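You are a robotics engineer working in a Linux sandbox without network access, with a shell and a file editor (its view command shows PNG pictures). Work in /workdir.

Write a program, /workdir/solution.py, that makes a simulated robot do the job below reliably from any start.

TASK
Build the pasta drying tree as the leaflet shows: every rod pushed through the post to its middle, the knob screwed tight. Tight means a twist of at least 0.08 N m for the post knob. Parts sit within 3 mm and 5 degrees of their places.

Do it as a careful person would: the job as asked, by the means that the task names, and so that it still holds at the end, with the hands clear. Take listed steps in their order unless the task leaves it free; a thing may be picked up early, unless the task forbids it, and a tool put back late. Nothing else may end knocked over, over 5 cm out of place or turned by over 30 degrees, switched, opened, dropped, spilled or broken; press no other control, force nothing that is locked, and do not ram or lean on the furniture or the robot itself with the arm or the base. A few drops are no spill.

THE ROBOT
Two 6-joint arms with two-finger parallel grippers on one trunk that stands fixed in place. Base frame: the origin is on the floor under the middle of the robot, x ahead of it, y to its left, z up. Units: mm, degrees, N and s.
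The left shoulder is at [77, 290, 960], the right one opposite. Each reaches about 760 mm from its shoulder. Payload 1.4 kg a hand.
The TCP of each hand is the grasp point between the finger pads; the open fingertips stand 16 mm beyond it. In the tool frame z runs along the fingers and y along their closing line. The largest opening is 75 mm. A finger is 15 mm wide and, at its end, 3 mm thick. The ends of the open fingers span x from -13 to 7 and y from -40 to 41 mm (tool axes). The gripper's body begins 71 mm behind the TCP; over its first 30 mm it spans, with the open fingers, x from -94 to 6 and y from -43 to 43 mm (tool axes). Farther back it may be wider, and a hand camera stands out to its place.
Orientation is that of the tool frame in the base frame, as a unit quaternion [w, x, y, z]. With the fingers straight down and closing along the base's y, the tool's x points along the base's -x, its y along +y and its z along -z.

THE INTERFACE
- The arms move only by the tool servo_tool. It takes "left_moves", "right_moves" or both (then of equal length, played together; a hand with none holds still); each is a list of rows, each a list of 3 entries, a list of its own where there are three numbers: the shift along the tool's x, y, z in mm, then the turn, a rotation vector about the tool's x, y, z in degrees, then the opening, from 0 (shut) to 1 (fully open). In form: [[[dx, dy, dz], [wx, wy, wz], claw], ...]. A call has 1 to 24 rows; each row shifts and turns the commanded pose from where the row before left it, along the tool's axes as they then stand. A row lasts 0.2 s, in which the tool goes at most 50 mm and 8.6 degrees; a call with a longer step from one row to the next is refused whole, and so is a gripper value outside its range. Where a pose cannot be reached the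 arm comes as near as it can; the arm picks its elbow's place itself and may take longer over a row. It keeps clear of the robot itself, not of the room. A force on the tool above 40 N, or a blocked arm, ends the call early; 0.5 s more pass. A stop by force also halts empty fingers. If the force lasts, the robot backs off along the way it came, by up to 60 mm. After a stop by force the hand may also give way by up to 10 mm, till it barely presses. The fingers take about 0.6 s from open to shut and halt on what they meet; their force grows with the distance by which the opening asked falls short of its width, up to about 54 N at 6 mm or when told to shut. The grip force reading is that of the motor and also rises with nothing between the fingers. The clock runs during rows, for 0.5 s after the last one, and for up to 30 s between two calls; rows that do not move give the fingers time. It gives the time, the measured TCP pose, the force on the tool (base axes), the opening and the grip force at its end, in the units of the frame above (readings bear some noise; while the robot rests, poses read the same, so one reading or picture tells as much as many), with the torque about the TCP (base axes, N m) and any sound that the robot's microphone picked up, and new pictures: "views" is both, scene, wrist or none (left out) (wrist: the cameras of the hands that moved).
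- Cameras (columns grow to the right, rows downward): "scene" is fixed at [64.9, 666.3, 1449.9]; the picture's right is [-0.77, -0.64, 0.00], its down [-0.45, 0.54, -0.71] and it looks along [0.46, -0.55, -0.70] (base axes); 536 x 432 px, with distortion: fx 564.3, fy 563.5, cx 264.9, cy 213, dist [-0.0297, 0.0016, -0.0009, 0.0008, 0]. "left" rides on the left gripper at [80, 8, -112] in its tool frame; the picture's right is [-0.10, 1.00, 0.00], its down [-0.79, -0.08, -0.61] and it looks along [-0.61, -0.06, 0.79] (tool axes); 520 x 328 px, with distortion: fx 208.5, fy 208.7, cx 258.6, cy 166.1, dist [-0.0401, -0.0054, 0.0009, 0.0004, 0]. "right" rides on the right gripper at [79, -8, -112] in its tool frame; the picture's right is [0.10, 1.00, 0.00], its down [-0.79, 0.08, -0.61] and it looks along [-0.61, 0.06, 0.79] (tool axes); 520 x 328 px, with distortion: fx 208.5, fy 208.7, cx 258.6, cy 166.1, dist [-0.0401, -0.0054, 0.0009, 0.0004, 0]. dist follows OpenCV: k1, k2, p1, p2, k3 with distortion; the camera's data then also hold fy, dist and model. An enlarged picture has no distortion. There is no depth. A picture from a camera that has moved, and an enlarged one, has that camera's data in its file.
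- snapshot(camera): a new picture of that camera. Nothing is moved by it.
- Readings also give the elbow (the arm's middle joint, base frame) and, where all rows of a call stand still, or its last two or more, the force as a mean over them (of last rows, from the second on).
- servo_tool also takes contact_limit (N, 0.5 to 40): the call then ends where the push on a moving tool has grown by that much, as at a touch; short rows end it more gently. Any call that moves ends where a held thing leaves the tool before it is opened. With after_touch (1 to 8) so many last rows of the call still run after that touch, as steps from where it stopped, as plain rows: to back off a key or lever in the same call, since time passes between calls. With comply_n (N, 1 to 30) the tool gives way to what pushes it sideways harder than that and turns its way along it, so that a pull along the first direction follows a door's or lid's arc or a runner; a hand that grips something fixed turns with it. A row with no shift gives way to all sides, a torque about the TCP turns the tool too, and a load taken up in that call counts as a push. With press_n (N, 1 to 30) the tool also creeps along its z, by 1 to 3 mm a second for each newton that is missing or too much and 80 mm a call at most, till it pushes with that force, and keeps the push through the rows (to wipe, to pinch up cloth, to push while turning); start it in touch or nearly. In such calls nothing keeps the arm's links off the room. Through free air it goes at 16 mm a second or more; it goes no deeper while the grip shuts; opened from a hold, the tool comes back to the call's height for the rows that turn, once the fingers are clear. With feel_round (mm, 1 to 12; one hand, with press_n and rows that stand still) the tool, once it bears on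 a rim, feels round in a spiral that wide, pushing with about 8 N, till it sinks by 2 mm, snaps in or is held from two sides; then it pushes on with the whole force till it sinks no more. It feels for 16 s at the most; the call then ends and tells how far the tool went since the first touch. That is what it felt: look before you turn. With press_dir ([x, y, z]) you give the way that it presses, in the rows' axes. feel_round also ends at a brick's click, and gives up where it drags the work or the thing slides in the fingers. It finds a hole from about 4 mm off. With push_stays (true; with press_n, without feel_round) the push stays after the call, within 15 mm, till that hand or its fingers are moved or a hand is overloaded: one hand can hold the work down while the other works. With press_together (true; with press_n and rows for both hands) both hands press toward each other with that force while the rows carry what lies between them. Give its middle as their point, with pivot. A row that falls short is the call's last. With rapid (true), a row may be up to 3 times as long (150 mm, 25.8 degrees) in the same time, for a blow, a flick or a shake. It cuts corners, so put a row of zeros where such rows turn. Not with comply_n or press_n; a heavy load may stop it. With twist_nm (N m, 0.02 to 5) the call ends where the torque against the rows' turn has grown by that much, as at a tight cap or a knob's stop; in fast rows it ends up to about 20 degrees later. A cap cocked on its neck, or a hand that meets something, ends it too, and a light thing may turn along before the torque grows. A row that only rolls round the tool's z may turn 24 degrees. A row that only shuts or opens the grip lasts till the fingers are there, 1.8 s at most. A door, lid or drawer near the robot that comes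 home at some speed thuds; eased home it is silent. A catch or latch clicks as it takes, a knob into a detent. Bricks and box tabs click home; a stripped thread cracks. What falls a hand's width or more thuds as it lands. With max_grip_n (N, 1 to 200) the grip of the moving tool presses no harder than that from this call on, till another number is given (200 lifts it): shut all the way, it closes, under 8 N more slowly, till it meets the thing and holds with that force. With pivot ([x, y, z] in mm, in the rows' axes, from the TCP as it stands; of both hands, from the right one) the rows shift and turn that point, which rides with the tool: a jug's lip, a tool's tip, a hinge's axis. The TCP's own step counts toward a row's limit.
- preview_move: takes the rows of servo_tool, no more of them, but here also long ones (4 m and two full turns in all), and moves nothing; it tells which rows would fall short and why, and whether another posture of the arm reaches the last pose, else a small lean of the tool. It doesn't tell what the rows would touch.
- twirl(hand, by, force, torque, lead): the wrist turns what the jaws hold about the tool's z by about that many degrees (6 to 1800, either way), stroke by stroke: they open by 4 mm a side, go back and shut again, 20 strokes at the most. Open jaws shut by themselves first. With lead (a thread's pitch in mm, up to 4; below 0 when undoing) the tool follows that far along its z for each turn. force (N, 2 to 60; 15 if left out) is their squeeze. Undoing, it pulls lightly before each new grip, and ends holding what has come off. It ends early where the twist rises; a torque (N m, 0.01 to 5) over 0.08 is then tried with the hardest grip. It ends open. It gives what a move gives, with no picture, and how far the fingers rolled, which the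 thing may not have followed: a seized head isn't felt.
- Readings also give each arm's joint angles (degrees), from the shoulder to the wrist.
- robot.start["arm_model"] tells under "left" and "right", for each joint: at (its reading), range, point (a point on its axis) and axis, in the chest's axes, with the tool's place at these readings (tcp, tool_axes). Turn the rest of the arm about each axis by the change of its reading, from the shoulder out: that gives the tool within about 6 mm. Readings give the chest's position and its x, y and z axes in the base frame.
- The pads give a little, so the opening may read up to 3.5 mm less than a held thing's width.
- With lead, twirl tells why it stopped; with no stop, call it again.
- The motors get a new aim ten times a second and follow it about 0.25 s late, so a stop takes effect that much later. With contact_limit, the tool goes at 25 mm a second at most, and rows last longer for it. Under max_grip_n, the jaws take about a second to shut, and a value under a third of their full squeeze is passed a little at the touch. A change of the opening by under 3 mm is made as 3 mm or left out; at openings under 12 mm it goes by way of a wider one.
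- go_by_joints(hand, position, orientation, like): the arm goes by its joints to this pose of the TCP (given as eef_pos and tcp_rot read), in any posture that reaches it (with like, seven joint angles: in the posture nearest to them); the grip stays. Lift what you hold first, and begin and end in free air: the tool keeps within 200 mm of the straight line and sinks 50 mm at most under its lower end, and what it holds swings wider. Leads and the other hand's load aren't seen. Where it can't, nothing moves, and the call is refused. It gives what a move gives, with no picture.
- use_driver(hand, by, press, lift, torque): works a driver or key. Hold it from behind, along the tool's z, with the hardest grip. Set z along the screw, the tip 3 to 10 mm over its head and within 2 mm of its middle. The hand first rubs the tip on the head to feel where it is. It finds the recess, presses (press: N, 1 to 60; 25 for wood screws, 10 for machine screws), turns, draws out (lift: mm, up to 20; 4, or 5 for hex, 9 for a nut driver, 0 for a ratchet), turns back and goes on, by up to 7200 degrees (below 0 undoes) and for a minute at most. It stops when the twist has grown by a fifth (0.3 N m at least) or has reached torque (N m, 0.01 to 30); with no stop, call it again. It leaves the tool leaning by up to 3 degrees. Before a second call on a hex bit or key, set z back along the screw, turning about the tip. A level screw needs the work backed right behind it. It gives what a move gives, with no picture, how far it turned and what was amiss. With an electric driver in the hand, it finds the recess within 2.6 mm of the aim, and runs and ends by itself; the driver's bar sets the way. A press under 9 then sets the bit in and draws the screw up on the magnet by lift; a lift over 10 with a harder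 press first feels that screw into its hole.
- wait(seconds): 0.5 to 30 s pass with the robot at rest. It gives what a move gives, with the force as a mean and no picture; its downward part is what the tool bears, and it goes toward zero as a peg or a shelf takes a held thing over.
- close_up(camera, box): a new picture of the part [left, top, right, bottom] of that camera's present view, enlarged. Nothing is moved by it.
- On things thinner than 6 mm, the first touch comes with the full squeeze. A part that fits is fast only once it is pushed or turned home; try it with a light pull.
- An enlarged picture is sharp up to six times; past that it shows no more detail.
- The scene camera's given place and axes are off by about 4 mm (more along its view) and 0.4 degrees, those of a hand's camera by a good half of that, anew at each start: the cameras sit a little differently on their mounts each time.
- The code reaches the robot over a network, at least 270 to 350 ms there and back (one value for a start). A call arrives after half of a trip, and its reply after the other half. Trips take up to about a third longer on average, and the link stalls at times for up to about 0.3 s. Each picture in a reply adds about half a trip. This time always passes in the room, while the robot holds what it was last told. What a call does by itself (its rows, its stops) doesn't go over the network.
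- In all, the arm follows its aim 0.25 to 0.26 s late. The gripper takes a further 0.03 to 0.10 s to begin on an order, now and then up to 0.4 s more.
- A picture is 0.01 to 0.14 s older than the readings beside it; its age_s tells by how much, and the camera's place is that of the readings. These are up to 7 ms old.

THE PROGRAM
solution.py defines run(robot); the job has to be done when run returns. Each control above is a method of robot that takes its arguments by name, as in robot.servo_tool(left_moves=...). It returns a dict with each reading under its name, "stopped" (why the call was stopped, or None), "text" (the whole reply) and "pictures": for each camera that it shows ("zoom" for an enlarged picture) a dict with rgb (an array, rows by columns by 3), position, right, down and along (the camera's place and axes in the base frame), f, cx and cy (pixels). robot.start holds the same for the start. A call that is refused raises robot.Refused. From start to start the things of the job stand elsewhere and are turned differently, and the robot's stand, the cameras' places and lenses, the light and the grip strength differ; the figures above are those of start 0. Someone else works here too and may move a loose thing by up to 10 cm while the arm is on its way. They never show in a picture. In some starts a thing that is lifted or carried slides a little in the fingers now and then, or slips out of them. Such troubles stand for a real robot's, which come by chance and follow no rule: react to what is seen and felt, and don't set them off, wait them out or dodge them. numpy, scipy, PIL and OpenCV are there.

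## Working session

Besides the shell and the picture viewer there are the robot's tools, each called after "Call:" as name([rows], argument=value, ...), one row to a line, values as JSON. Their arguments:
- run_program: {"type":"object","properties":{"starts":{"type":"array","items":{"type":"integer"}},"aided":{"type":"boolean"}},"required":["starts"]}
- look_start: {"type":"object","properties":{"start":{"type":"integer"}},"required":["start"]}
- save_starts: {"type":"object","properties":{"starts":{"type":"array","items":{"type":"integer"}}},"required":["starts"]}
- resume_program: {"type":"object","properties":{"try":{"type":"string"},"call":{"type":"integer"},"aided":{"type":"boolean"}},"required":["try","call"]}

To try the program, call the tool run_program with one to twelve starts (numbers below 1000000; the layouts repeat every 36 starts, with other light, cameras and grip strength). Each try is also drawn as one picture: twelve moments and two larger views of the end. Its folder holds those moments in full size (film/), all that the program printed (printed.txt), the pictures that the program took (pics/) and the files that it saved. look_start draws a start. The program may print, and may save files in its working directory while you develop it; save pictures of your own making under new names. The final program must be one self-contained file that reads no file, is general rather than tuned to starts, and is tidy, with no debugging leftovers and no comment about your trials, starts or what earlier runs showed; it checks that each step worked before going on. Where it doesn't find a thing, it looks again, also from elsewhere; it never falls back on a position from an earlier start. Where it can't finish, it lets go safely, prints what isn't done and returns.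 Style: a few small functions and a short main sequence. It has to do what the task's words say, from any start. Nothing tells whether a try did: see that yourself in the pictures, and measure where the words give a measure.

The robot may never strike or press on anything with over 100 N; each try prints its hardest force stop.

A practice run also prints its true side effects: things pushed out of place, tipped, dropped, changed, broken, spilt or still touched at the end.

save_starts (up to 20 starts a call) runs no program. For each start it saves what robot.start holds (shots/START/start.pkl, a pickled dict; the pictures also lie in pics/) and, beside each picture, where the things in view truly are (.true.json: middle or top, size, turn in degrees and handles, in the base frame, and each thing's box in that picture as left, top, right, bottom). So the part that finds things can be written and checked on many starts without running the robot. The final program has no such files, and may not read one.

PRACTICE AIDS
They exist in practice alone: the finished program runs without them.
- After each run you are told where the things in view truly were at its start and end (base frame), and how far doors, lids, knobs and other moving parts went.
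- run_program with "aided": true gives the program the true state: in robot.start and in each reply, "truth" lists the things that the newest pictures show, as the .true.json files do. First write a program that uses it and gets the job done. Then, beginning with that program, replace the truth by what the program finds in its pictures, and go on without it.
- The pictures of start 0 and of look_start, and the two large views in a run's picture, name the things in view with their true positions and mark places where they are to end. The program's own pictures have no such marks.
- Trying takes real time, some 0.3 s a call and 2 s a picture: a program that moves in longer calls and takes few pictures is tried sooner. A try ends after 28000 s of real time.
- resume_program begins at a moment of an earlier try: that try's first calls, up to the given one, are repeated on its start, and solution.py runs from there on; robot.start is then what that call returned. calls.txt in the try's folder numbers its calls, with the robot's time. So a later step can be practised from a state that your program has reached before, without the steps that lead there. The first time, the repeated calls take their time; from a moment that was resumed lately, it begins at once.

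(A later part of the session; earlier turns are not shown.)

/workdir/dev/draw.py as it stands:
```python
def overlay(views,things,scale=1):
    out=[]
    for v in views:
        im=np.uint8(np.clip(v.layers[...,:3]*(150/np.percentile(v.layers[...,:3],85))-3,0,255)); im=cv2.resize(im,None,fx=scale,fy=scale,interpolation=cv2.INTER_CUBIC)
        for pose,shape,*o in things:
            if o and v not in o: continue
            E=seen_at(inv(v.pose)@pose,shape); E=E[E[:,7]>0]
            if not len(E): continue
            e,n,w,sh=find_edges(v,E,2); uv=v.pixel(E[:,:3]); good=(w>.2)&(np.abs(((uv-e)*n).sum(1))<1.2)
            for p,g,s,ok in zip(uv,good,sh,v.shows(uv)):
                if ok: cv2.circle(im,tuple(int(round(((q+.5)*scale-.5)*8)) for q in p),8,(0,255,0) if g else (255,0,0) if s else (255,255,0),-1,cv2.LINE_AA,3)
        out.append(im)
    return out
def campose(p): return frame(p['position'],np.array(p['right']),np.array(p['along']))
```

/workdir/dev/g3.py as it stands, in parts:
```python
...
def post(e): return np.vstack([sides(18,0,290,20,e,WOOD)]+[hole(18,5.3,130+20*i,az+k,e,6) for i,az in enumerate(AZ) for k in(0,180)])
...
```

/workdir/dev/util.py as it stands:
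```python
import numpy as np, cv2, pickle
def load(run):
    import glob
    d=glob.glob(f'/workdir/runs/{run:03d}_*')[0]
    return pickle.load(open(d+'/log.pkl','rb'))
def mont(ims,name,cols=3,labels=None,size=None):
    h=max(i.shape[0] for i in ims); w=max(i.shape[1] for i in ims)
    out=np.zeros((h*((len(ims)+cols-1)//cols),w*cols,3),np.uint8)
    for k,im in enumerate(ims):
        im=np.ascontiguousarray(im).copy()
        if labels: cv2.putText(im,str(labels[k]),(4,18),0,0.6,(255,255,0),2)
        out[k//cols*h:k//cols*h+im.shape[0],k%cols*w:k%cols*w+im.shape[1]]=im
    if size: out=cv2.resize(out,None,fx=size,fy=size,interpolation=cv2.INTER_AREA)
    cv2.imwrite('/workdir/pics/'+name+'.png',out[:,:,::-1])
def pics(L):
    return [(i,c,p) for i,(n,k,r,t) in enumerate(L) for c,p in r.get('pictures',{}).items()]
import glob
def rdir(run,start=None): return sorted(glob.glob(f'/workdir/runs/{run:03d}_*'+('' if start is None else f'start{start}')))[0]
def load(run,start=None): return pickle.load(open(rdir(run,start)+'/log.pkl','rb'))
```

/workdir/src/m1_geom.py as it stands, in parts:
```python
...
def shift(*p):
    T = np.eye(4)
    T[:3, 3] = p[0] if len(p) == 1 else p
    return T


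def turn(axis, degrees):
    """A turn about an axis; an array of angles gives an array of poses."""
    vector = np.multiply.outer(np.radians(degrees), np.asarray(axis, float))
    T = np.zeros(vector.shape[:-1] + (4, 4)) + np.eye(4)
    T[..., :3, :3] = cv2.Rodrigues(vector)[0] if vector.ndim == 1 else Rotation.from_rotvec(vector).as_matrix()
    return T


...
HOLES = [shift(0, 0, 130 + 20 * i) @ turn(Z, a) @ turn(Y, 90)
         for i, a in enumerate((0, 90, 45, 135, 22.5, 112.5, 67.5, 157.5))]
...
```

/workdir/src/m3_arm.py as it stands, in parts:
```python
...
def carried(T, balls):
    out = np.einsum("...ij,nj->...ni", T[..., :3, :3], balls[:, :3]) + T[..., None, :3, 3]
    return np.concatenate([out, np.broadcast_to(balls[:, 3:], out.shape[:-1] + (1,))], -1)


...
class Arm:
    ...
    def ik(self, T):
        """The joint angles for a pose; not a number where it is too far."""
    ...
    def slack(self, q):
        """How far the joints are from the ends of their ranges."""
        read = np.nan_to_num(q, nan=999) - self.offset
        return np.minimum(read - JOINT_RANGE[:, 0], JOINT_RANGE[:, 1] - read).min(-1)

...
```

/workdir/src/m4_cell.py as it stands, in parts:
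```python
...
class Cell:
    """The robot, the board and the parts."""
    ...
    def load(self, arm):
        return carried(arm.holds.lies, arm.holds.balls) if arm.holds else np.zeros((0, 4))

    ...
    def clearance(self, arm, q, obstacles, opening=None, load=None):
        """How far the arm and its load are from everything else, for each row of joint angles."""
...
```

```bash
cd /workdir/dev; cat > t22.py <<'EOF'
from lib import *
class Rb: start=pickle.load(open('/workdir/shots/0/start.pkl','rb'))
c=Cell(Rb); arm=c.right
def grasp(g,lean,flip): return shift(0,0,-g)@turn(Y,90-lean)@turn(Z,flip)@shift(0,0,-7)
AZ=(0,90,45,135,22.5,112.5,67.5,157.5); rb=c.rods[0].balls
for tx,ty in ((346,0),(400,0),(452,0)):
  c.board=shift(tx+10,ty,752); print('tree',tx,ty)
  for g,lean,flip in ((80,0,0),(80,15,0),(80,30,0),(124,0,0),(124,15,0),(80,0,180),(80,-15,180),(80,-30,180),(124,0,180),(124,-15,180),(124,-30,180)):
    row=[]
    for k in (0,1,3,4,6,7):
      best=(-99,0,0,0,0); G=grasp(g,lean,flip)
      for az in range(45,166,15):
        P=shift(tx,ty,776)@turn(Z,az-AZ[k]); obst=np.vstack([carried(P,c.post.balls)]+[carried(P@HOLES[j],rb) for j in range(k)]); M=P@HOLES[k]@turn(Y,2)
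        for roll in range(-90,91,10):
            q=np.array([arm.ik(M@shift(0,0,d)@turn(Z,roll)@G) for d in (-180,-90,-45,0)]); sl=arm.slack(q).min()
            if sl<3 or sl<best[0]: continue
            room=c.clearance(arm,q,obst,24,np.zeros((0,4))).min()
            best=max(best,(min(sl,2*room),sl,room,az,roll))
      row.append('%3d/%3d a%3d r%3d'%best[1:])
    print('  g%3d l%3d f%3d'%(g,lean,flip),' |'.join(row))
EOF
time python3 t22.py
```

```text
tree 346 0
  g 80 l  0 f  0  20/ 10 a105 r-50 | 23/ 11 a105 r-50 | 25/ 10 a105 r-50 | 24/ 13 a105 r-60 | 25/ 12 a105 r-50 | 27/ 20 a 90 r-40
  g 80 l 15 f  0  20/ 15 a 90 r-40 | 24/ 15 a 90 r-40 | 33/ 15 a 90 r-40 | 35/ 15 a 90 r-40 | 35/ 21 a 90 r-40 | 35/ 21 a 90 r-40
  g 80 l 30 f  0  26/ 11 a 75 r-20 | 30/ 11 a 75 r-20 | 32/ 12 a 75 r-20 | 28/ 16 a 75 r-20 | 20/ 16 a 75 r-20 | 24/ 10 a 75 r-30
  g124 l  0 f  0  26/ 10 a 75 r-30 | 30/ 10 a 75 r-30 | 26/ 10 a 75 r-30 | 22/ 10 a 75 r-30 | 17/ 12 a105 r-20 | 19/  8 a 90 r-30
  g124 l 15 f  0  18/ 17 a 60 r 10 | 13/ 17 a 60 r 10 | 32/  2 a 75 r-30 | 28/  2 a 75 r-30 | 20/  2 a 75 r-30 | 17/  2 a 75 r-30
  g 80 l  0 f180  42/ 30 a135 r-30 | 42/ 47 a135 r-40 | 42/ 47 a135 r-40 | 43/ 24 a150 r-50 | 41/ 45 a135 r-50 | 41/ 45 a135 r-50
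  g 80 l-15 f180  49/ 26 a150 r-40 | 50/ 30 a150 r-40 | 50/ 30 a150 r-40 | 49/ 30 a150 r-40 | 48/ 42 a150 r-50 | 48/ 42 a150 r-50
  g 80 l-30 f180  34/ 17 a150 r-50 | 36/ 17 a150 r-50 | 39/ 20 a165 r-60 | 43/ 17 a150 r-50 | 43/ 17 a150 r-50 | 40/ 20 a150 r-60
  g124 l  0 f180  48/ 27 a135 r-40 | 48/ 33 a135 r-40 | 46/ 37 a135 r-50 | 46/ 37 a135 r-50 | 45/ 37 a135 r-50 | 43/ 24 a135 r-60
  g124 l-15 f180  42/ 29 a135 r-40 | 42/ 30 a135 r-40 | 42/ 29 a135 r-40 | 42/ 30 a135 r-40 | 47/ 29 a150 r-60 | 47/ 35 a150 r-60
  g124 l-30 f180  32/ 17 a135 r-50 | 35/ 17 a135 r-50 | 36/ 17 a135 r-50 | 40/ 18 a150 r-60 | 43/ 22 a150 r-60 | 43/ 20 a150 r-60
tree 400 0
  g 80 l  0 f  0  22/ 17 a105 r-60 | 23/ 16 a105 r-60 | 23/ 16 a105 r-60 | 25/ 13 a 90 r-60 | 33/ 17 a 90 r-60 | 39/ 21 a 90 r-50
  g 80 l 15 f  0  29/ 15 a 90 r-40 | 32/ 15 a 90 r-40 | 34/ 15 a 75 r-40 | 31/ 20 a 90 r-50 | 39/ 22 a 75 r-40 | 35/ 24 a 75 r-40
  g 80 l 30 f  0  29/ 12 a 45 r 40 | 29/ 18 a 75 r-30 | 37/ 18 a 75 r-30 | 42/ 18 a 75 r-30 | 43/ 21 a 75 r-40 | 40/ 21 a 75 r-40
  g124 l  0 f  0  24/ 17 a 75 r-40 | 27/ 17 a 75 r-40 | 36/ 17 a 75 r-40 | 34/ 17 a 75 r-40 | 25/ 25 a 75 r-40 | 20/ 30 a 75 r-40
  g124 l 15 f  0  33/ 25 a 60 r-10 | 33/ 16 a 60 r-20 | 24/ 17 a 60 r-20 | 20/ 18 a 60 r-20 | 36/  7 a 75 r-50 | 41/  8 a 75 r-50
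  g 80 l  0 f180  45/ 47 a135 r-40 | 45/ 47 a135 r-40 | 44/ 45 a135 r-50 | 44/ 35 a135 r-50 | 44/ 45 a135 r-50 | 41/ 38 a135 r-60
  g 80 l-15 f180  50/ 30 a150 r-50 | 50/ 36 a150 r-50 | 50/ 41 a150 r-50 | 49/ 36 a150 r-50 | 46/ 35 a150 r-60 | 46/ 35 a150 r-60
  g 80 l-30 f180  37/ 22 a150 r-60 | 38/ 20 a150 r-60 | 50/ 20 a165 r-60 | 42/ 17 a165 r-50 | 46/ 17 a150 r-50 | 42/ 20 a165 r-60
  g124 l  0 f180  48/ 33 a135 r-50 | 48/ 38 a135 r-50 | 48/ 38 a135 r-50 | 45/ 38 a135 r-50 | 44/ 24 a135 r-60 | 44/ 24 a135 r-60
  g124 l-15 f180  44/ 29 a135 r-40 | 44/ 30 a135 r-40 | 44/ 29 a135 r-40 | 44/ 30 a135 r-40 | 43/ 26 a150 r-70 | 43/ 50 a135 r-50
  g124 l-30 f180  35/ 22 a135 r-60 | 36/ 20 a135 r-60 | 37/ 20 a135 r-60 | 45/ 18 a150 r-60 | 45/ 22 a150 r-60 | 45/ 20 a150 r-60
tree 452 0
  g 80 l  0 f  0  26/ 17 a 60 r-60 | 26/ 16 a 60 r-60 | 30/ 16 a 90 r-60 | 32/ 13 a 75 r-60 | 34/ 17 a 90 r-60 | 36/ 21 a 90 r-50
  g 80 l 15 f  0  31/ 15 a 90 r-40 | 33/ 15 a 60 r-40 | 41/ 15 a 60 r-40 | 34/ 27 a 75 r-50 | 43/ 30 a 75 r-50 | 48/ 34 a 75 r-50
  g 80 l 30 f  0  36/ 22 a 45 r 30 | 36/ 18 a 75 r-30 | 44/ 18 a 75 r-30 | 42/ 24 a 60 r-30 | 43/ 21 a 75 r-40 | 43/ 21 a 75 r-40
  g124 l  0 f  0  33/ 17 a 60 r-40 | 35/ 17 a 75 r-40 | 41/ 17 a 75 r-40 | 36/ 26 a 75 r-50 | 40/ 30 a 75 r-50 | 36/ 39 a 75 r-50
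  g124 l 15 f  0  37/ 25 a 60 r-10 | 40/ 27 a 60 r-20 | 37/ 27 a 60 r-30 | 32/ 27 a 60 r-30 | 24/ 30 a 60 r-30 | 34/ 12 a 75 r-60
  g 80 l  0 f180  45/ 55 a135 r-50 | 45/ 55 a135 r-50 | 42/ 38 a135 r-60 | 42/ 33 a135 r-60 | 42/ 38 a135 r-60 | 40/ 38 a135 r-60
  g 80 l-15 f180  48/ 31 a150 r-60 | 48/ 36 a150 r-60 | 42/ 30 a135 r-40 | 41/ 30 a135 r-40 | 42/ 24 a150 r-70 | 41/ 42 a135 r-50
  g 80 l-30 f180  44/ 22 a150 r-60 | 44/ 20 a150 r-60 | 44/ 20 a150 r-60 | 37/ 17 a135 r-50 | 37/ 17 a135 r-50 | 44/ 20 a150 r-60
  g124 l  0 f180  45/ 24 a135 r-60 | 45/ 24 a135 r-60 | 39/ 24 a135 r-60 | 38/ 20 a120 r-40 | 39/ 15 a135 r-70 | 39/ 15 a135 r-70
  g124 l-15 f180  44/ 40 a135 r-50 | 44/ 41 a135 r-50 | 44/ 41 a135 r-50 | 44/ 41 a135 r-50 | 41/ 42 a135 r-60 | 41/ 35 a135 r-60
  g124 l-30 f180  38/ 22 a135 r-60 | 38/ 20 a135 r-60 | 38/ 20 a135 r-60 | 38/ 19 a135 r-60 | 40/ 20 a150 r-70 | 41/ 20 a135 r-50
real	0m14.123s
user	0m14.209s
sys	0m0.068s
```

```bash
cd /workdir; ls; ls src dev; wc -l src/*.py; cat src/m1_geom.py
```

```text
dev
pics
runs
shots
solution.py
src
start0
survey.py
dev:
base0.py
c1.py
cal5.pkl
draw.py
e1.py
e10.py
e11.py
e12.py
e13.py
e2.py
e3.py
e4.py
e5.py
e6.py
e7.py
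e8.py
e9.py
f1.py
f2.py
f3.py
g1.py
g2.py
g3.py
g4.py
g5.py
harness.py
kin.py
lib.py
mk.sh
plot.py
see.py
t1.py
t10.py
t11.py
t12.py
t13.py
t14.py
t15.py
t16.py
t17.py
t18.py
t19.py
t2.py
t20.py
t21.py
t22.py
t3.py
t4.py
t5.py
t6.py
t7.py
t8.py
t9.py
util.py
vis0.py

src:
m1_geom.py
m2_vision.py
m3_arm.py
m4_cell.py
m5_hands.py
m6_fit.py
  260 src/m1_geom.py
  213 src/m2_vision.py
  209 src/m3_arm.py
  228 src/m4_cell.py
   94 src/m5_hands.py
   63 src/m6_fit.py
 1067 total
"""Builds the pasta drying tree: two feet, the post, eight rods and the knob.

Poses are 4 x 4 matrices in the base frame; units are mm, degrees, N and s.
Parts are measured by fitting their known outlines to edges in the pictures.
"""
import contextlib
import copy
import itertools

import cv2
import numpy as np
from numpy.linalg import inv, norm
from scipy.optimize import least_squares
from scipy.spatial.distance import cdist
from scipy.spatial.transform import Rotation


class Trouble(Exception):
    """A step did not work."""


# ---------------------------------------------------------------- frames

X, Y, Z = np.eye(3)


def shift(*p):
    T = np.eye(4)
    T[:3, 3] = p[0] if len(p) == 1 else p
    return T


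def turn(axis, degrees):
    """A turn about an axis; an array of angles gives an array of poses."""
    vector = np.multiply.outer(np.radians(degrees), np.asarray(axis, float))
    T = np.zeros(vector.shape[:-1] + (4, 4)) + np.eye(4)
    T[..., :3, :3] = cv2.Rodrigues(vector)[0] if vector.ndim == 1 else Rotation.from_rotvec(vector).as_matrix()
    return T


def twist(v):
    return shift(v[:3]) @ turn(v[3:6], 1)


def untwist(T):
    return np.r_[T[:3, 3], Rotation.from_matrix(T[:3, :3]).as_rotvec(degrees=True)]


def between(A, B, part):
    """The pose part of the way from A to B."""
    return A @ twist(part * untwist(inv(A) @ B))


def frame(origin, x, z):
    """The pose with this origin and z axis whose x axis is nearest to x."""
    T = shift(origin)
    y = unit(np.cross(z, x))
    T[:3, :3] = np.column_stack([np.cross(y, unit(z)), y, unit(z)])
    return T


def apply(T, points):
    return np.asarray(points) @ T[:3, :3].T + T[:3, 3]


def unit(v):
    return v / np.maximum(norm(v, axis=-1, keepdims=True), 1e-9)


def heading(v):
    return np.degrees(np.arctan2(v[1], v[0]))


def wrap(degrees, period=360):
    return (degrees + period / 2) % period - period / 2


def ramp(x, low, high):
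    return np.clip((x - low) / (high - low), 0, 1)


def grid(*axes):
    return np.array(list(itertools.product(*axes)), float)


# ---------------------------------------------------------------- the kit

TABLE_Z, BOARD_Z = 740, 752
RACK_Y = (-195, -235, -275, -315, -355, 275, 315, 355)
RACK = [shift(0, y, 13) @ turn(Y, 90) for y in RACK_Y]     # rods, in the board's frame
CRADLE = frame([138, 143, 22], Z, -Y)                      # the post, in the board's frame
POST_R, POST_TOP, TENON = 18, 290, 22                      # the post's origin is at its shoulder
ROUNDING = 1                                               # of the wood's edges
HOLES = [shift(0, 0, 130 + 20 * i) @ turn(Z, a) @ turn(Y, 90)
         for i, a in enumerate((0, 90, 45, 135, 22.5, 112.5, 67.5, 157.5))]
ROD_R, ROD_END, ROD_RING = 5, 140, 21
KNOB = [(12, 0), (12, 13)], [(11, 13.5), (17, 20), (17, 29), (15, 32.5), (8, 38)]   # radius and height

# An outline is a table with a row for each edge point: place, tangent (anticlockwise
# round the thing as the eye sees it), the kind of edge, and whether the eye can see it.
WOOD, PALE, DARK, BLUE, CREASE, GREY = range(6)


def edges(points, tangents, kind, seen=True):
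    n = len(points)
    return np.column_stack([points, np.broadcast_to(tangents, (n, 3)),
                            np.broadcast_to(kind, n), np.broadcast_to(seen, n)])


def moved(T, outline):
    return np.column_stack([apply(T, outline[:, :3]), outline[:, 3:6] @ T[:3, :3].T, outline[:, 6:]])


def seen_at(T, shape):
    """The outline of a shape that has the pose T in the eye's frame."""
    return moved(T, shape(inv(T)[:3, 3]))


def line(a, b, n):
    return np.linspace(a, b, n + 2)[1:-1]


def circle(n):
    t = np.arange(n) * 2 * np.pi / n
    return np.column_stack([np.cos(t), np.sin(t), 0 * t])


def ridge(points, n1, n2, eye, kind, radius=0):
    """The edge, rounded to a radius, between two faces with the normals n1 and n2."""
    a, b = ((unit(eye - points) * n).sum(1, keepdims=True) for n in (n1, n2))
    front, back = np.maximum(a, b)[:, 0], np.minimum(a, b)[:, 0]
    bulge = unit(np.where(a * b > 0, n1 + n2, n1 * np.abs(b) + n2 * np.abs(a)))
    return edges(points + radius * (bulge - n1 - n2), np.cross(n1, n2) * np.sign(a - b),
                 np.where(back > 0, CREASE, kind), (front > .1) & ((back < 0) | (back > .15)))


def flanks(r, z0, z1, n, eye, kind):
    """The two sides of a cylinder along z."""
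    spread = np.degrees(np.arccos(min(1, r / norm(eye[:2]))))
    feet = [(s, r * turn(Z, heading(eye) + s * spread)[:3, 0]) for s in (1, -1)]
    return np.vstack([edges(line(p + z0 * Z, p + z1 * Z, n), s * Z, kind) for s, p in feet])


def block(low, high, counts, eye, kind):
    corner, out = np.array([low, high], float), []
    for (k, i, j), a, b in itertools.product(((0, 1, 2), (1, 2, 0), (2, 0, 1)), (0, 1), (0, 1)):
        ends = corner.copy()
        ends[:, i], ends[:, j] = corner[a, i], corner[b, j]
        out.append(ridge(line(*ends, counts[k]), np.eye(3)[i] * (2 * a - 1),
                         np.eye(3)[j] * (2 * b - 1), eye, kind, ROUNDING))
    return np.vstack(out)


def only(outline, keep):
    outline[:, 7] *= keep
    return outline


def behind_block(points, eye, low, high):
    """Whether a block lies between each point and the eye."""
    ray = eye - points
    a, b = ((np.array(corner) - points) / np.where(np.abs(ray) < 1e-6, 1e-6, ray) for corner in (low, high))
    return np.maximum(np.minimum(a, b).max(1), 0) < np.maximum(a, b).min(1)


def behind_balls(points, eye, balls):
    """Whether one of the balls lies between each point and the eye."""
    ray, reach = unit(points - eye), norm(points - eye, axis=1)
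    along = np.clip(ray @ (balls[:, :3] - eye).T, 0, reach[:, None] - 6)
    square = ((balls[:, :3] - eye) ** 2).sum(1) - 2 * along * (ray @ (balls[:, :3] - eye).T) + along ** 2
    return (square < balls[:, 3] ** 2).any(1)


def turned_shape(profiles, eye, n, kind):
    """The outline of convex bodies turned about z."""
    to_eye = inv(frame(eye, X + .3 * Y + .1 * Z, -eye))

    def flat(points):
        local = apply(to_eye, points)
        return np.float32(local[:, :2] / local[:, 2:] * 1e3)

    bodies = [np.vstack([r * circle(48) + z * Z for r, z in profile]) for profile in profiles]
    hulls = [b[cv2.convexHull(flat(b), clockwise=True, returnPoints=False)[:, 0]] for b in bodies]
    out = []
    for hull in hulls:
        side = np.roll(hull, -1, 0) - hull
        run = np.r_[0, np.cumsum(norm(np.roll(flat(hull), -1, 0) - flat(hull), axis=1))]
        k, part = np.divmod(np.interp(np.arange(n) / n * run[-1], run, np.arange(len(run))), 1)
        points = hull[k.astype(int)] + part[:, None] * side[k.astype(int)]
        others = [flat(h) for h in hulls if h is not hull]
        free = [all(cv2.pointPolygonTest(h, tuple(p.tolist()), False) < 0 for h in others) for p in flat(points)]
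        out.append(edges(points, unit(side[k.astype(int)]), kind, free))
    return np.vstack(out)


def fingers_shape(eye):
    """The open fingers in the tool's frame, as the hand's own camera sees them."""
    sides = [([-5.2, 37.5, 14.9], [-43.3, 37.5, -40.5]), ([8.4, 43.9, -15.4], [7.2, 40.8, 7]),
             ([9.2, 58.4, -52.4], [8.4, 43.9, -15.4])]
    return np.vstack([edges(line(a, b, 10) * [1, s, 1], s * unit(np.subtract(b, a)) * [1, s, 1], GREY)
                      for a, b in sides for s in (1, -1)])


def knob_shape(eye):
    return turned_shape(KNOB, eye, 40, WOOD)


def board_shape(eye):
    plate = block([-170, -400, -12], [170, 400, 0], (14, 36, 0), eye, BLUE)
    rods = [moved(T, rod_shape(apply(inv(T), eye), 12)) for T in RACK]
    post = moved(CRADLE, post_shape(apply(inv(CRADLE), eye), 16, 4))
    return np.vstack([only(plate, plate[:, 6] == BLUE), post] + rods)


def foot_shape(eye, notch_up):
    """A foot along x, about its middle."""
    out = []
    for low, high in ((-110, -22.4), (22.4, 110)):
        b = block([low, -22, -12], [high, 22, 12], (14, 7, 2), eye, WOOD)
        at_notch = np.abs(b[:, 0]) < 23.5
        b[at_notch, 6] = CREASE
        out.append(only(b, ~at_notch | notch_up & (b[:, 2] > 10.9)))
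    top = 0 if notch_up else 12
    u, v = (12.4, 8.4) if notch_up else (8.4, 12.4)
    for s in (1, -1):
        out.append(ridge(line([-22, 22 * s, top], [22, 22 * s, top], 6), Z, s * Y, eye, WOOD, ROUNDING))
        out.append(edges(line([s * u, -v, top], [s * u, v, top], 5), s * Y, DARK, eye[2] > top))
        out.append(edges(line([-u, s * v, top], [u, s * v, top], 5), -s * X, DARK, eye[2] > top))
    out = np.vstack(out)
    return only(out, ~(behind_block(out[:, :3], eye, [-109, -21, -11], [-23.5, 21, 11])
                       | behind_block(out[:, :3], eye, [23.5, -21, -11], [109, 21, 11])))


def post_shape(eye, along=50, round_hole=12):
    out = [flanks(POST_R, 0, POST_TOP, along, eye, WOOD)]
    c = circle(2 * round_hole)
    for z, up in ((0, -Z), (POST_TOP, Z)):
        rim = ridge(POST_R * c + z * Z, c, up, eye, WOOD, ROUNDING)
        out.append(only(rim, rim[:, 6] == WOOD))
    c = circle(round_hole)
    mouth = 5.27 * c + np.outer(np.sqrt(POST_R ** 2 - (5.27 * c[:, 1]) ** 2), Z)
    normal = mouth * [0, 1, 1] / POST_R
    for hole, flip in itertools.product(HOLES, (0, 180)):
        T = hole @ turn(X, flip)
        facing = (unit(apply(inv(T), eye) - mouth) * normal).sum(1)
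        out.append(moved(T, edges(mouth, np.cross(normal, c), DARK, facing > .25)))
    tenon = block([-12, -8, -TENON], [12, 8, 0], (round_hole // 2,) * 3, eye, WOOD)
    ray = eye - tenon[:, :3]
    at_shoulder = tenon[:, :2] - ray[:, :2] * tenon[:, 2:3] / ray[:, 2:]
    out.append(only(tenon, (tenon[:, 2] < -.5) & ((eye[2] < 0) | (norm(at_shoulder, axis=1) > POST_R + 1))))
    return np.vstack(out)


def rod_shape(eye, along=70):
    """A rod along z, about its middle."""
    c, out = circle(max(6, along // 4)), [flanks(ROD_R, 2 - ROD_END, ROD_END - 2, along, eye, PALE)]
    for s in (1, -1):
        tip = ridge(3.5 * c + s * ROD_END * Z, unit(c + s * Z), s * Z, eye, PALE)
        out.append(only(tip, tip[:, 6] == PALE))
    return np.vstack(out)
```

```bash
cd /workdir; cat src/m2_vision.py
```

```text
# ---------------------------------------------------------------- pictures

class View:
    """A picture, its camera's pose, and soft maps of the colours that matter."""

    def __init__(self, picture, pose, balance, zoom=1):
        self.pose, self.zoom = pose, zoom
        self.focal = np.array([picture["f"], picture.get("fy", picture["f"])])
        self.centre = np.array([picture["cx"], picture["cy"]])
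        self.dist = picture.get("dist", np.zeros(5))
        self.size = np.array(picture["rgb"].shape[1::-1])
        rgb = cv2.GaussianBlur(np.float32(picture["rgb"] * balance), (0, 0), .7) + 3
        robot = cv2.morphologyEx(np.float32(classes(rgb)[..., 3]), cv2.MORPH_OPEN, np.ones((5, 5)))
        self.layers = np.dstack([rgb, robot])

    def pixel(self, local):
        """Pixels of points given in the camera's frame."""
        x, y = (local[..., i] / np.maximum(local[..., 2], 1e-3) for i in (0, 1))
        k1, k2, p1, p2 = self.dist[:4]
        r = np.minimum(x * x + y * y, 3.2)
        g = 1 + k1 * r + k2 * r * r
        return np.stack([x * g + 2 * p1 * x * y + p2 * (r + 2 * x * x),
                         y * g + p1 * (r + 2 * y * y) + 2 * p2 * x * y], -1) * self.focal + self.centre

    def project(self, points):
        return self.pixel(apply(inv(self.pose), points))

    def shows(self, uv):
        return ((uv > 2) & (uv < self.size - 3)).all(-1)

    def box(self, points):
        """The part of the picture, in its own proportions, that holds these points."""
        uv = np.clip(self.project(points), 0, self.size)
        half = self.size * np.clip((np.ptp(uv, axis=0) / self.size).max() + .04, 1 / 6, .98) / 2
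        middle = np.clip((uv.min(0) + uv.max(0)) / 2, half, self.size - half)
        return np.r_[middle - half, middle + half].round(1).tolist()

    def sample(self, uv):
        flat = np.float32(np.clip(uv, -9, 999)).reshape(len(uv), -1, 2)
        return cv2.remap(self.layers, flat, None, cv2.INTER_LINEAR,
                         borderMode=cv2.BORDER_REPLICATE).reshape(uv.shape[:-1] + (4,))

    def colours(self, points):
        """Blue, wood and pale at these places; all zero where a place is hidden or out of view."""
        uv = self.project(points)
        return classes(self.sample(uv)[..., :3])[..., :3] * self.shows(uv)[..., None]


def camera_pose(picture):
    return frame(picture["position"], picture["right"], np.array(picture["along"]))


def classes(rgb):
    """How far each colour is that of the board, dark wood, pale wood and the robot."""
    warm, red = np.log(rgb[..., 0] / rgb[..., 2]), np.log(rgb[..., 0] / rgb[..., 1])
    blue, wood = ramp(-red, .12, .19), ramp(red, .19, .26)
    grey = (1 - blue) * ramp(-warm, -.12, -.02) * ramp(-rgb.mean(-1), -125, -105)
    return np.stack([blue, wood, ramp(warm, .12, .27) * (1 - wood), grey], -1)


def white_balance(rgb):
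    """Gains that give the board, the bluest large thing in the picture, its own colour."""
    c = cv2.blur(np.float32(rgb), (5, 5)).reshape(-1, 3) + 3
    c = c[c.mean(1) > 45]
    red = np.log(c[:, 0] / c[:, 1])
    board = np.median(c[red < np.percentile(red, 1) + .06], 0)
    return np.exp([-.24, 0, .18]) * board[1] / board


def common_shift(score, steps, normal, reach):
    """How far across itself each point of an outline moves when the whole is shifted onto the most edges."""
    ticks = np.linspace(-1.2 * reach, 1.2 * reach, 25)
    shifts = grid(ticks, ticks)
    votes = cv2.GaussianBlur(np.float32(np.minimum(score, 4)), (0, 1), max(1, reach / 8))
    index = np.clip(normal @ shifts.T - steps[0], 0, len(steps) - 1).round().astype(int)
    total = np.take_along_axis(votes, index, 1).sum(0) * np.exp(-.15 * (shifts ** 2).sum(1) / reach ** 2)
    return normal @ shifts[total.argmax()]


def find_edges(view, outline, reach):
    """For each outline point: the likeliest edge across it, the normal, a weight, and if it shows."""
    uv = view.pixel(outline[:, :3])
    tangent = unit(view.pixel(outline[:, :3] + .1 * outline[:, 3:6]) - uv)
    normal = tangent[:, ::-1] * [-1, 1]
    steps = np.arange(-int(1.4 * reach) - 4, int(1.4 * reach) + 5.)
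    across = uv[:, None] + steps[:, None] * normal[:, None]
    c = sum(view.sample(across + k * tangent[:, None]) for k in (-1.5, 0, 1.5)) / 3
    c, grey = c[..., :3], c[..., 3]
    slope, steps = norm(c[:, 4:-2] - c[:, 2:-4], axis=2), steps[3:-3]
    warm, light = np.log(c[..., 0] / c[..., 2]), np.log(c.sum(2))
    inner, outer = warm[:, 1:-5], warm[:, 5:-1]
    darker, clear = light[:, 5:-1] - light[:, 1:-5], 1 - grey[:, 6:]
    likely = np.choose(outline[:, 6:7].astype(int), [
        ramp(inner, -.15, .2) * ramp(inner - outer + np.abs(darker), 0, .15) * clear,
        ramp(inner, 0, .2) * ramp(inner - outer - darker, 0, .2) * clear,
        ramp(darker, .1, .4) * ramp(np.maximum(inner, outer), .1, .3),
        ramp(-inner, .1, .25) * ramp(outer - inner, .1, .4),
        .5 * ramp(np.minimum(inner, outer), .2, .4),
        grey[:, :-6] * clear])
    inside = (outline[:, 7] > 0) & (outline[:, 2] > 20) & view.shows(uv)
    peak = (slope >= np.roll(slope, 1, 1)) & (slope > np.roll(slope, -1, 1))
    score = peak * np.sqrt(slope) * likely * inside[:, None]
    middle, width = (common_shift(score, steps, normal, reach)[:, None], reach / 2) if reach > 4 else (0, reach)
    score = (score * np.exp(-.5 * ((steps - middle) / width) ** 2))[:, 1:-1]
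    rows, best = np.arange(len(uv)), score.argmax(1) + 1
    a, b, c = (slope[rows, best + k] for k in (-1, 0, 1))
    offset = steps[best] + np.clip(.5 * (a - c) / np.minimum(a - 2 * b + c, -1e-6), -.5, .5)
    hidden = grey[:, len(steps) // 2:len(steps) // 2 + 7].max(1) > .7
    weight = ramp(b * likely[rows, best], 4, 20) * (score.max(1) > 0)
    return uv + offset[:, None] * normal, normal, weight, inside & ~hidden


class Fit:
    """Parameters x that lay the things of a model on the edges in some views.

    model(x) lists (pose, shape) pairs, or (pose, shape, view, ...) for what only some views show.
    x is drawn to zero with the given spread; reaches are the search widths in unenlarged pixels.
    """

    def __init__(self, views, model, spread, reaches):
        self.x = np.zeros(len(spread))
        prior = np.diag(1 / np.square(np.array(spread, float)))
        for reach in reaches:
            r, weight, shows, widths, J = self.linearise(views, model, reach)
            step = np.zeros(len(spread))
            for scale in np.geomspace(widths / (1 if reach > 4 else 2), np.maximum(.6, widths / 8), 6):
                w = weight / (1 + ((r + J @ step) / scale) ** 2) ** 2
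                self.information = J.T @ (J * w[:, None]) + prior
                step = -np.linalg.solve(self.information, J.T @ (w * r) + prior @ self.x)
            self.x = self.x + step
        self.good = (weight > .2) & (np.abs(r + J @ step) < 1.2)
        self.count, self.shows = self.good.sum(), shows | self.good
        self.share = self.count / max(1, self.shows.sum())
        self.poses = [thing[0] for thing in model(self.x)]

    def linearise(self, views, model, reach):
        nudged = [model(self.x + d) for d in 1e-3 * np.eye(len(self.x))]
        out, self.owner = [], []
        for view, (k, (pose, shape, *only_in)) in itertools.product(views, enumerate(model(self.x))):
            if only_in and view not in only_in:
                continue
            to_camera, pixels, blur = inv(view.pose), max(2, reach * view.zoom), np.hypot(.95, .3 * view.zoom)
            outline = shape(inv(to_camera @ pose)[:3, 3])
            outline = outline[(outline[:, 7] > 0) | (np.arange(len(outline)) == 0)]
            edge, normal, weight, shows = find_edges(view, moved(to_camera @ pose, outline), pixels)
            r = [((view.pixel(apply(to_camera @ T, outline[:, :3])) - edge) * normal).sum(1) * (weight > 0) / blur
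                 for T in [pose] + [things[k][0] for things in nudged]]
            slopes = (np.column_stack(r[1:]) - r[0][:, None]) / 1e-3
            out.append((r[0], weight, shows, np.full(len(weight), pixels / blur), slopes))
            self.owner += [k] * len(weight)
        return [np.concatenate(column) for column in zip(*out)]

    def support(self, *things):
        """How many edge points of these things were found, and what share that is of those in view."""
        mine = np.isin(self.owner, things)
        return self.good[mine].sum(), self.good[mine].sum() / max(1, self.shows[mine].sum())


CELL = 4
MAP_X, MAP_Y = np.arange(60, 800, CELL), np.arange(-640, 640, CELL)


def plan_view(view, z):
    """The picture's colour classes as a map of the level z."""
    return view.colours(np.stack(np.meshgrid(MAP_X, MAP_Y, z, indexing="ij"), -1)[:, :, 0])


def best_matches(plan, template, extent, yaws, count=1):
    """Poses at which a template (a function of x and y) agrees best with a map, best first."""
    ticks = np.arange(-extent, extent + 1, CELL)
    cells = grid(ticks, ticks, [0])
    scores = []
    for yaw in yaws:
        kernel = template(*apply(turn(Z, -yaw), cells).T[:2]).reshape(len(ticks), len(ticks), -1)
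        scores.append(sum(cv2.filter2D(np.float32(plan[..., c]), -1, np.float32(kernel[..., c]),
                                       borderType=cv2.BORDER_CONSTANT) for c in range(plan.shape[2])))
    scores, found = np.array(scores), []
    for _ in range(count):
        k, i, j = np.unravel_index(scores.argmax(), scores.shape)
        found.append(shift(MAP_X[i], MAP_Y[j], 0) @ turn(Z, yaws[k]))
        scores[:, max(0, i - 8):i + 9, max(0, j - 8):j + 9] = -np.inf
    return found


def board_template(x, y):
    inside = (np.abs(x) < 170) & (np.abs(y) < 400)
    rim = (np.abs(x) < 200) & (np.abs(y) < 430) & ~inside
    rod = (np.abs(x) < 140) & (np.abs(y[:, None] - RACK_Y).min(1) < 7)
    return np.column_stack([inside - 2. * rim - 2. * rod, 0 * x, 2. * rim + 3. * rod - inside])


def fit_board(view, guess, reaches):
    return Fit([view], lambda x: [(guess @ twist(x), board_shape)], [30, 30, 30, 4, 4, 4], reaches)


def sight_board(view, guess=None):
    """The board's pose as this view has it, or None."""
    def guesses():
        if guess is not None:
            yield guess
        plan = plan_view(view, BOARD_Z + 8)
        flat = shift(BOARD_Z * Z) @ best_matches(plan, board_template, 440, np.arange(-12, 13, 2))[0]
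        yield from (flat @ shift(x, y, 0) for x, y in grid((0, -15, 15), (0, -20, 20)))

    fits = []
    for T in guesses():
        fits.append(fit_board(view, T, (10, 6, 4, 2.5, 2)))
        if fits[-1].share > .8:
            break
    best = max(fits, key=lambda fit: fit.count)
    return best if best.count > 60 and best.share > .5 else None
```

```bash
cd /workdir; cat src/m3_arm.py
```

```text
# ---------------------------------------------------------------- the arms

JOINT_RANGE = np.array([(-146, 171), (-86, 116), (16, 173), (-86, 86), (4, 176), (-116, 116)])
DEAD_BAND = np.array([.3, .9, .55, .5, .4, .45])           # how far friction lets a joint trail
STIFFNESS = np.array([80, 80, 80, 10, 10, 10]) * np.radians(1)     # of the joints, in N m a degree
FLANGE = shift(166.3, 0, -44) @ turn(Y, 90)
FULL_OPEN = 75


def chain(a, b, radius, end_radius=None):
    """Balls (x, y, z, radius) that fill a rod from a to b."""
    ends = np.array([[*a, radius], [*b, end_radius or radius]], float)
    return np.linspace(*ends, int(norm(ends[0, :3] - ends[1, :3]) / max(6, ends[:, 3].min())) + 2)


def carried(T, balls):
    out = np.einsum("...ij,nj->...ni", T[..., :3, :3], balls[:, :3]) + T[..., None, :3, 3]
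    return np.concatenate([out, np.broadcast_to(balls[:, 3:], out.shape[:-1] + (1,))], -1)


def hand_pose(place, azimuth, pitch, roll=0):
    """The tool pointing that way and that far down; at no roll its camera hangs below it."""
    return shift(place) @ turn(Z, azimuth) @ turn(Y, 90 + pitch) @ turn(Z, roll)


UPPER_ARM = chain([0, 0, 60], [0, 0, 264], 42)
FOREARM = np.vstack([chain([0, 0, 0], [50, 0, 60], 42), chain([70, 0, 60], [245, 0, 60], 36)])
WRIST = np.vstack([chain([0, 0, 0], [74, 0, 50], 38), chain([74, 0, 0], [74, 0, 50], 38)])


def hand_balls(opening, side):
    balls = [chain([-44, 0, -160], [-44, 0, -105], 34), chain([0, 0, -126], [70, 6 * side, -122], 12),
             [[86, 8 * side, -120, 22]]]
    for s in (1, -1):
        y = s * opening / 2
        balls += [chain([-74, 23 * s, -84], [-14, 23 * s, -84], 24),
                  chain([-3, y + 2 * s, 10], [-6, y + 7 * s, -58], 7, 13),
                  chain([-16, y + 4 * s, -12], [-46, y + 7 * s, -48], 9, 14),
                  chain([-30, y + 8 * s, -60], [-84, y + 5 * s, -66], 14)]
    return np.vstack(balls)


class Arm:
    """One arm with its hand and camera. Joint angles and poses are true ones, not as read."""

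    def __init__(self, robot, name):
        self.robot, self.name, self.side = robot, name, 1 if name == "left" else -1
        self.base = self.base_as_read = shift(60, 300 * self.side, 960)
        self.offset = np.zeros(6)
        self.take_reading(robot.start)
        self.aim, self.goal, self.lead = self.as_read, self.q_read, np.zeros(6)
        self.opening, self.holds = FULL_OPEN, None
        self.press = None                           # a point in the tool's frame and the force to exert there
        self.moves, self.sight = 0, np.eye(4)       # sight: how far its pictures from here are known to be off
        picture = robot.start["pictures"][name]
        self.camera = self.camera_as_read = inv(self.as_read) @ camera_pose(picture)
        self.balance = white_balance(picture["rgb"])
        self.wide = View(picture, np.eye(4), self.balance)

    def links(self, q):
        q, s = np.asarray(q, float).T, self.side
        upper = self.base @ turn(Z, -s * q[0]) @ shift(20, 0, 0) @ turn(Y, q[1])
        fore = upper @ shift(0, 0, 264) @ turn(Y, q[2] - 90)
        wrist = fore @ shift(245, 0, 60) @ turn(Y, q[3])
        return upper, fore, wrist, wrist @ shift(74, 0, 0) @ turn(Z, s * (q[4] - 90)) @ turn(X, -s * q[5]) @ FLANGE

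    def fk(self, q):
        return self.links(q)[3]

    def ik(self, T):
        """The joint angles for a pose; not a number where it is too far."""
        hand = inv(self.base) @ T @ inv(FLANGE)
        swing = heading(hand[:3, 3])
        hand = turn(Z, -swing) @ hand
        pitch, yaw, roll = Rotation.from_matrix(hand[:3, :3]).as_euler("YZX", degrees=True)
        x, _, z = hand[:3, 3] - [20, 0, 0] - 74 * turn(Y, pitch)[:3, 0]
        a, b, c = 264, np.hypot(245, 60), np.hypot(x, z)
        if not 30 < c < a + b:
            return np.full(6, np.nan)
        lean = heading([z, x]) - np.degrees(np.arccos((a * a + c * c - b * b) / (2 * a * c)))
        bend = heading([245, 60]) + np.degrees(np.arccos((c * c - a * a - b * b) / (2 * a * b)))
        return np.array([-self.side * swing, lean, bend, wrap(pitch - lean - bend + 90),
                         90 + self.side * yaw, -self.side * roll])

    def slack(self, q):
        """How far the joints are from the ends of their ranges."""
        read = np.nan_to_num(q, nan=999) - self.offset
        return np.minimum(read - JOINT_RANGE[:, 0], JOINT_RANGE[:, 1] - read).min(-1)

    def balls(self, q, opening=None, load=np.zeros((0, 4))):
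        hand = np.vstack([hand_balls(self.opening if opening is None else opening, self.side), load])
        return np.concatenate([carried(T, b) for T, b in zip(self.links(q), (UPPER_ARM, FOREARM, WRIST, hand))], -2)

    def take_reading(self, reply):
        w, x, y, z = reply[self.name + "_tcp_rot"]
        self.as_read = shift(reply[self.name + "_eef_pos"])
        self.as_read[:3, :3] = Rotation.from_quat([x, y, z, w]).as_matrix()
        self.q_read = self.ik(self.base @ inv(self.base_as_read) @ self.as_read)
        self.width = reply[self.name + "_width"]
        self.force = np.array(reply[self.name + "_wrist_force"])

    @property
    def q(self):
        return self.q_read + self.offset

    @property
    def tool(self):
        return self.fk(self.q)

    def sag(self, q):
        """How far each joint has to be set off to bear what the hand holds, and to press as it should."""
        loads = [self.press] if self.press else []
        if self.holds:
            loads.append((apply(self.holds.lies, self.holds.balls[:, :3].mean(0)), self.holds.weight * Z))
        tools = self.fk(q + np.eye(7, 6))
        work = sum((tools @ [*point, 1])[:, :3] @ force for point, force in loads) + np.zeros(7)
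        return np.degrees(work[:6] - work[6]) / 1000 / STIFFNESS

    def rows(self, path):
        """Rows that lead the joints along a path, each a dead band ahead of where it is wanted."""
        rows = []
        for q in np.asarray(path) - self.offset:
            self.lead = np.clip(self.lead + 6 * (q - self.goal), -DEAD_BAND, DEAD_BAND)
            aim = self.base_as_read @ inv(self.base) @ self.fk(q + self.lead + self.sag(q + self.offset))
            step = untwist(inv(self.aim) @ aim)
            count = int(max(norm(step[:3]) / 48, norm(step[3:]) / 8.3)) + 1
            for left in range(count, 0, -1):
                step = untwist(inv(self.aim) @ aim) / left
                rows.append([step[:3].tolist(), step[3:].tolist(), self.opening / FULL_OPEN])
                self.aim = self.aim @ twist(step)
            self.goal = q
        return rows

    def play(self, path, **options):
        rows = self.rows(path)
        self.moves, self.sight = self.moves + 1, np.eye(4)
        for first in range(0, len(rows), 24):
            reply = self.robot.servo_tool(**{self.name + "_moves": rows[first:first + 24]}, **options)
            self.take_reading(reply)
            if reply["stopped"]:
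                self.aim, self.goal, self.lead = self.as_read, self.q_read, np.zeros(6)
                self.confirm()
                raise Trouble(f"the {self.name} arm was stopped: {reply['stopped']}")
        return reply

    def confirm(self):
        """States the commanded pose outright, for a long chain of steps drifts."""
        x, y, z, w = Rotation.from_matrix(self.aim[:3, :3]).as_quat()
        self.take_reading(self.robot.go_by_joints(hand=self.name, position=self.aim[:3, 3].tolist(),
                                                  orientation=[w, x, y, z]))

    @property
    def wanted(self):
        return self.fk(self.goal + self.offset)

    def straight(self, poses, step):
        """Joint angles along straight lines through the poses, so many mm a row."""
        path = []
        for A, B in zip(poses, poses[1:]):
            move = untwist(inv(A) @ B)
            count = int(max(norm(move[:3]), 4 * norm(move[3:])) / step) + 1
            path += [self.ik(A @ twist(move * (k + 1) / count)) for k in range(count)]

    def glide(self, *poses, step=12, **options):
        path = self.straight([self.wanted, *poses], step)
        if self.slack(path).min() < -1.5:
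            raise Trouble(f"out of the {self.name} arm's reach")
        return self.play(np.vstack([path, path[-1]]), **options)

    def close_in(self, end, run_up):
        """Comes to a pose from a run-up in the joints, so that each stops out of a steady motion."""
        b = self.ik(end)
        out = np.linspace(self.goal + self.offset, b + run_up, 4)[1:]
        return self.play(np.vstack([out, np.linspace(b + run_up, b, 6), b]))

    def run_up(self, start, end):
        step = self.ik(start) - self.ik(end)
        return np.copysign(np.maximum(np.abs(step), 1.2), step)

    def sweep(self, *stations):
        """Goes by the joints through the stations, easing in and out."""
        stations = [self.goal + self.offset, *stations]
        path = []
        for a, b in zip(stations, stations[1:]):
            count = int(np.abs(b - a).max() / 5) + 3
            path += [a + (b - a) * (1 - np.cos(np.pi * (k + 1) / count)) / 2 for k in range(count)]
        return self.play(path + [path[-1]])

    def set_fingers(self, opening, **options):
        self.opening = opening
        self.play([self.goal + self.offset] * 3, **options)
        return self.width

    def camera_at(self, q_read):
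        return self.fk(q_read + self.offset) @ self.camera

    def look(self, at=None):
        """A picture; enlarged to just these points, if any are given."""
        pose = self.sight @ self.camera_at(self.q_read)
        if at is None:
            picture = self.robot.snapshot(camera=self.name)["pictures"][self.name]
        else:
            picture = self.robot.close_up(camera=self.name, box=self.wide.box(apply(inv(pose), at)))["pictures"]["zoom"]
        view = View(picture, pose, self.balance, picture["f"] / self.wide.focal[0])
        view.arm, view.q_read, view.stop = self, self.q_read, (self.name, self.moves)
        return view
```

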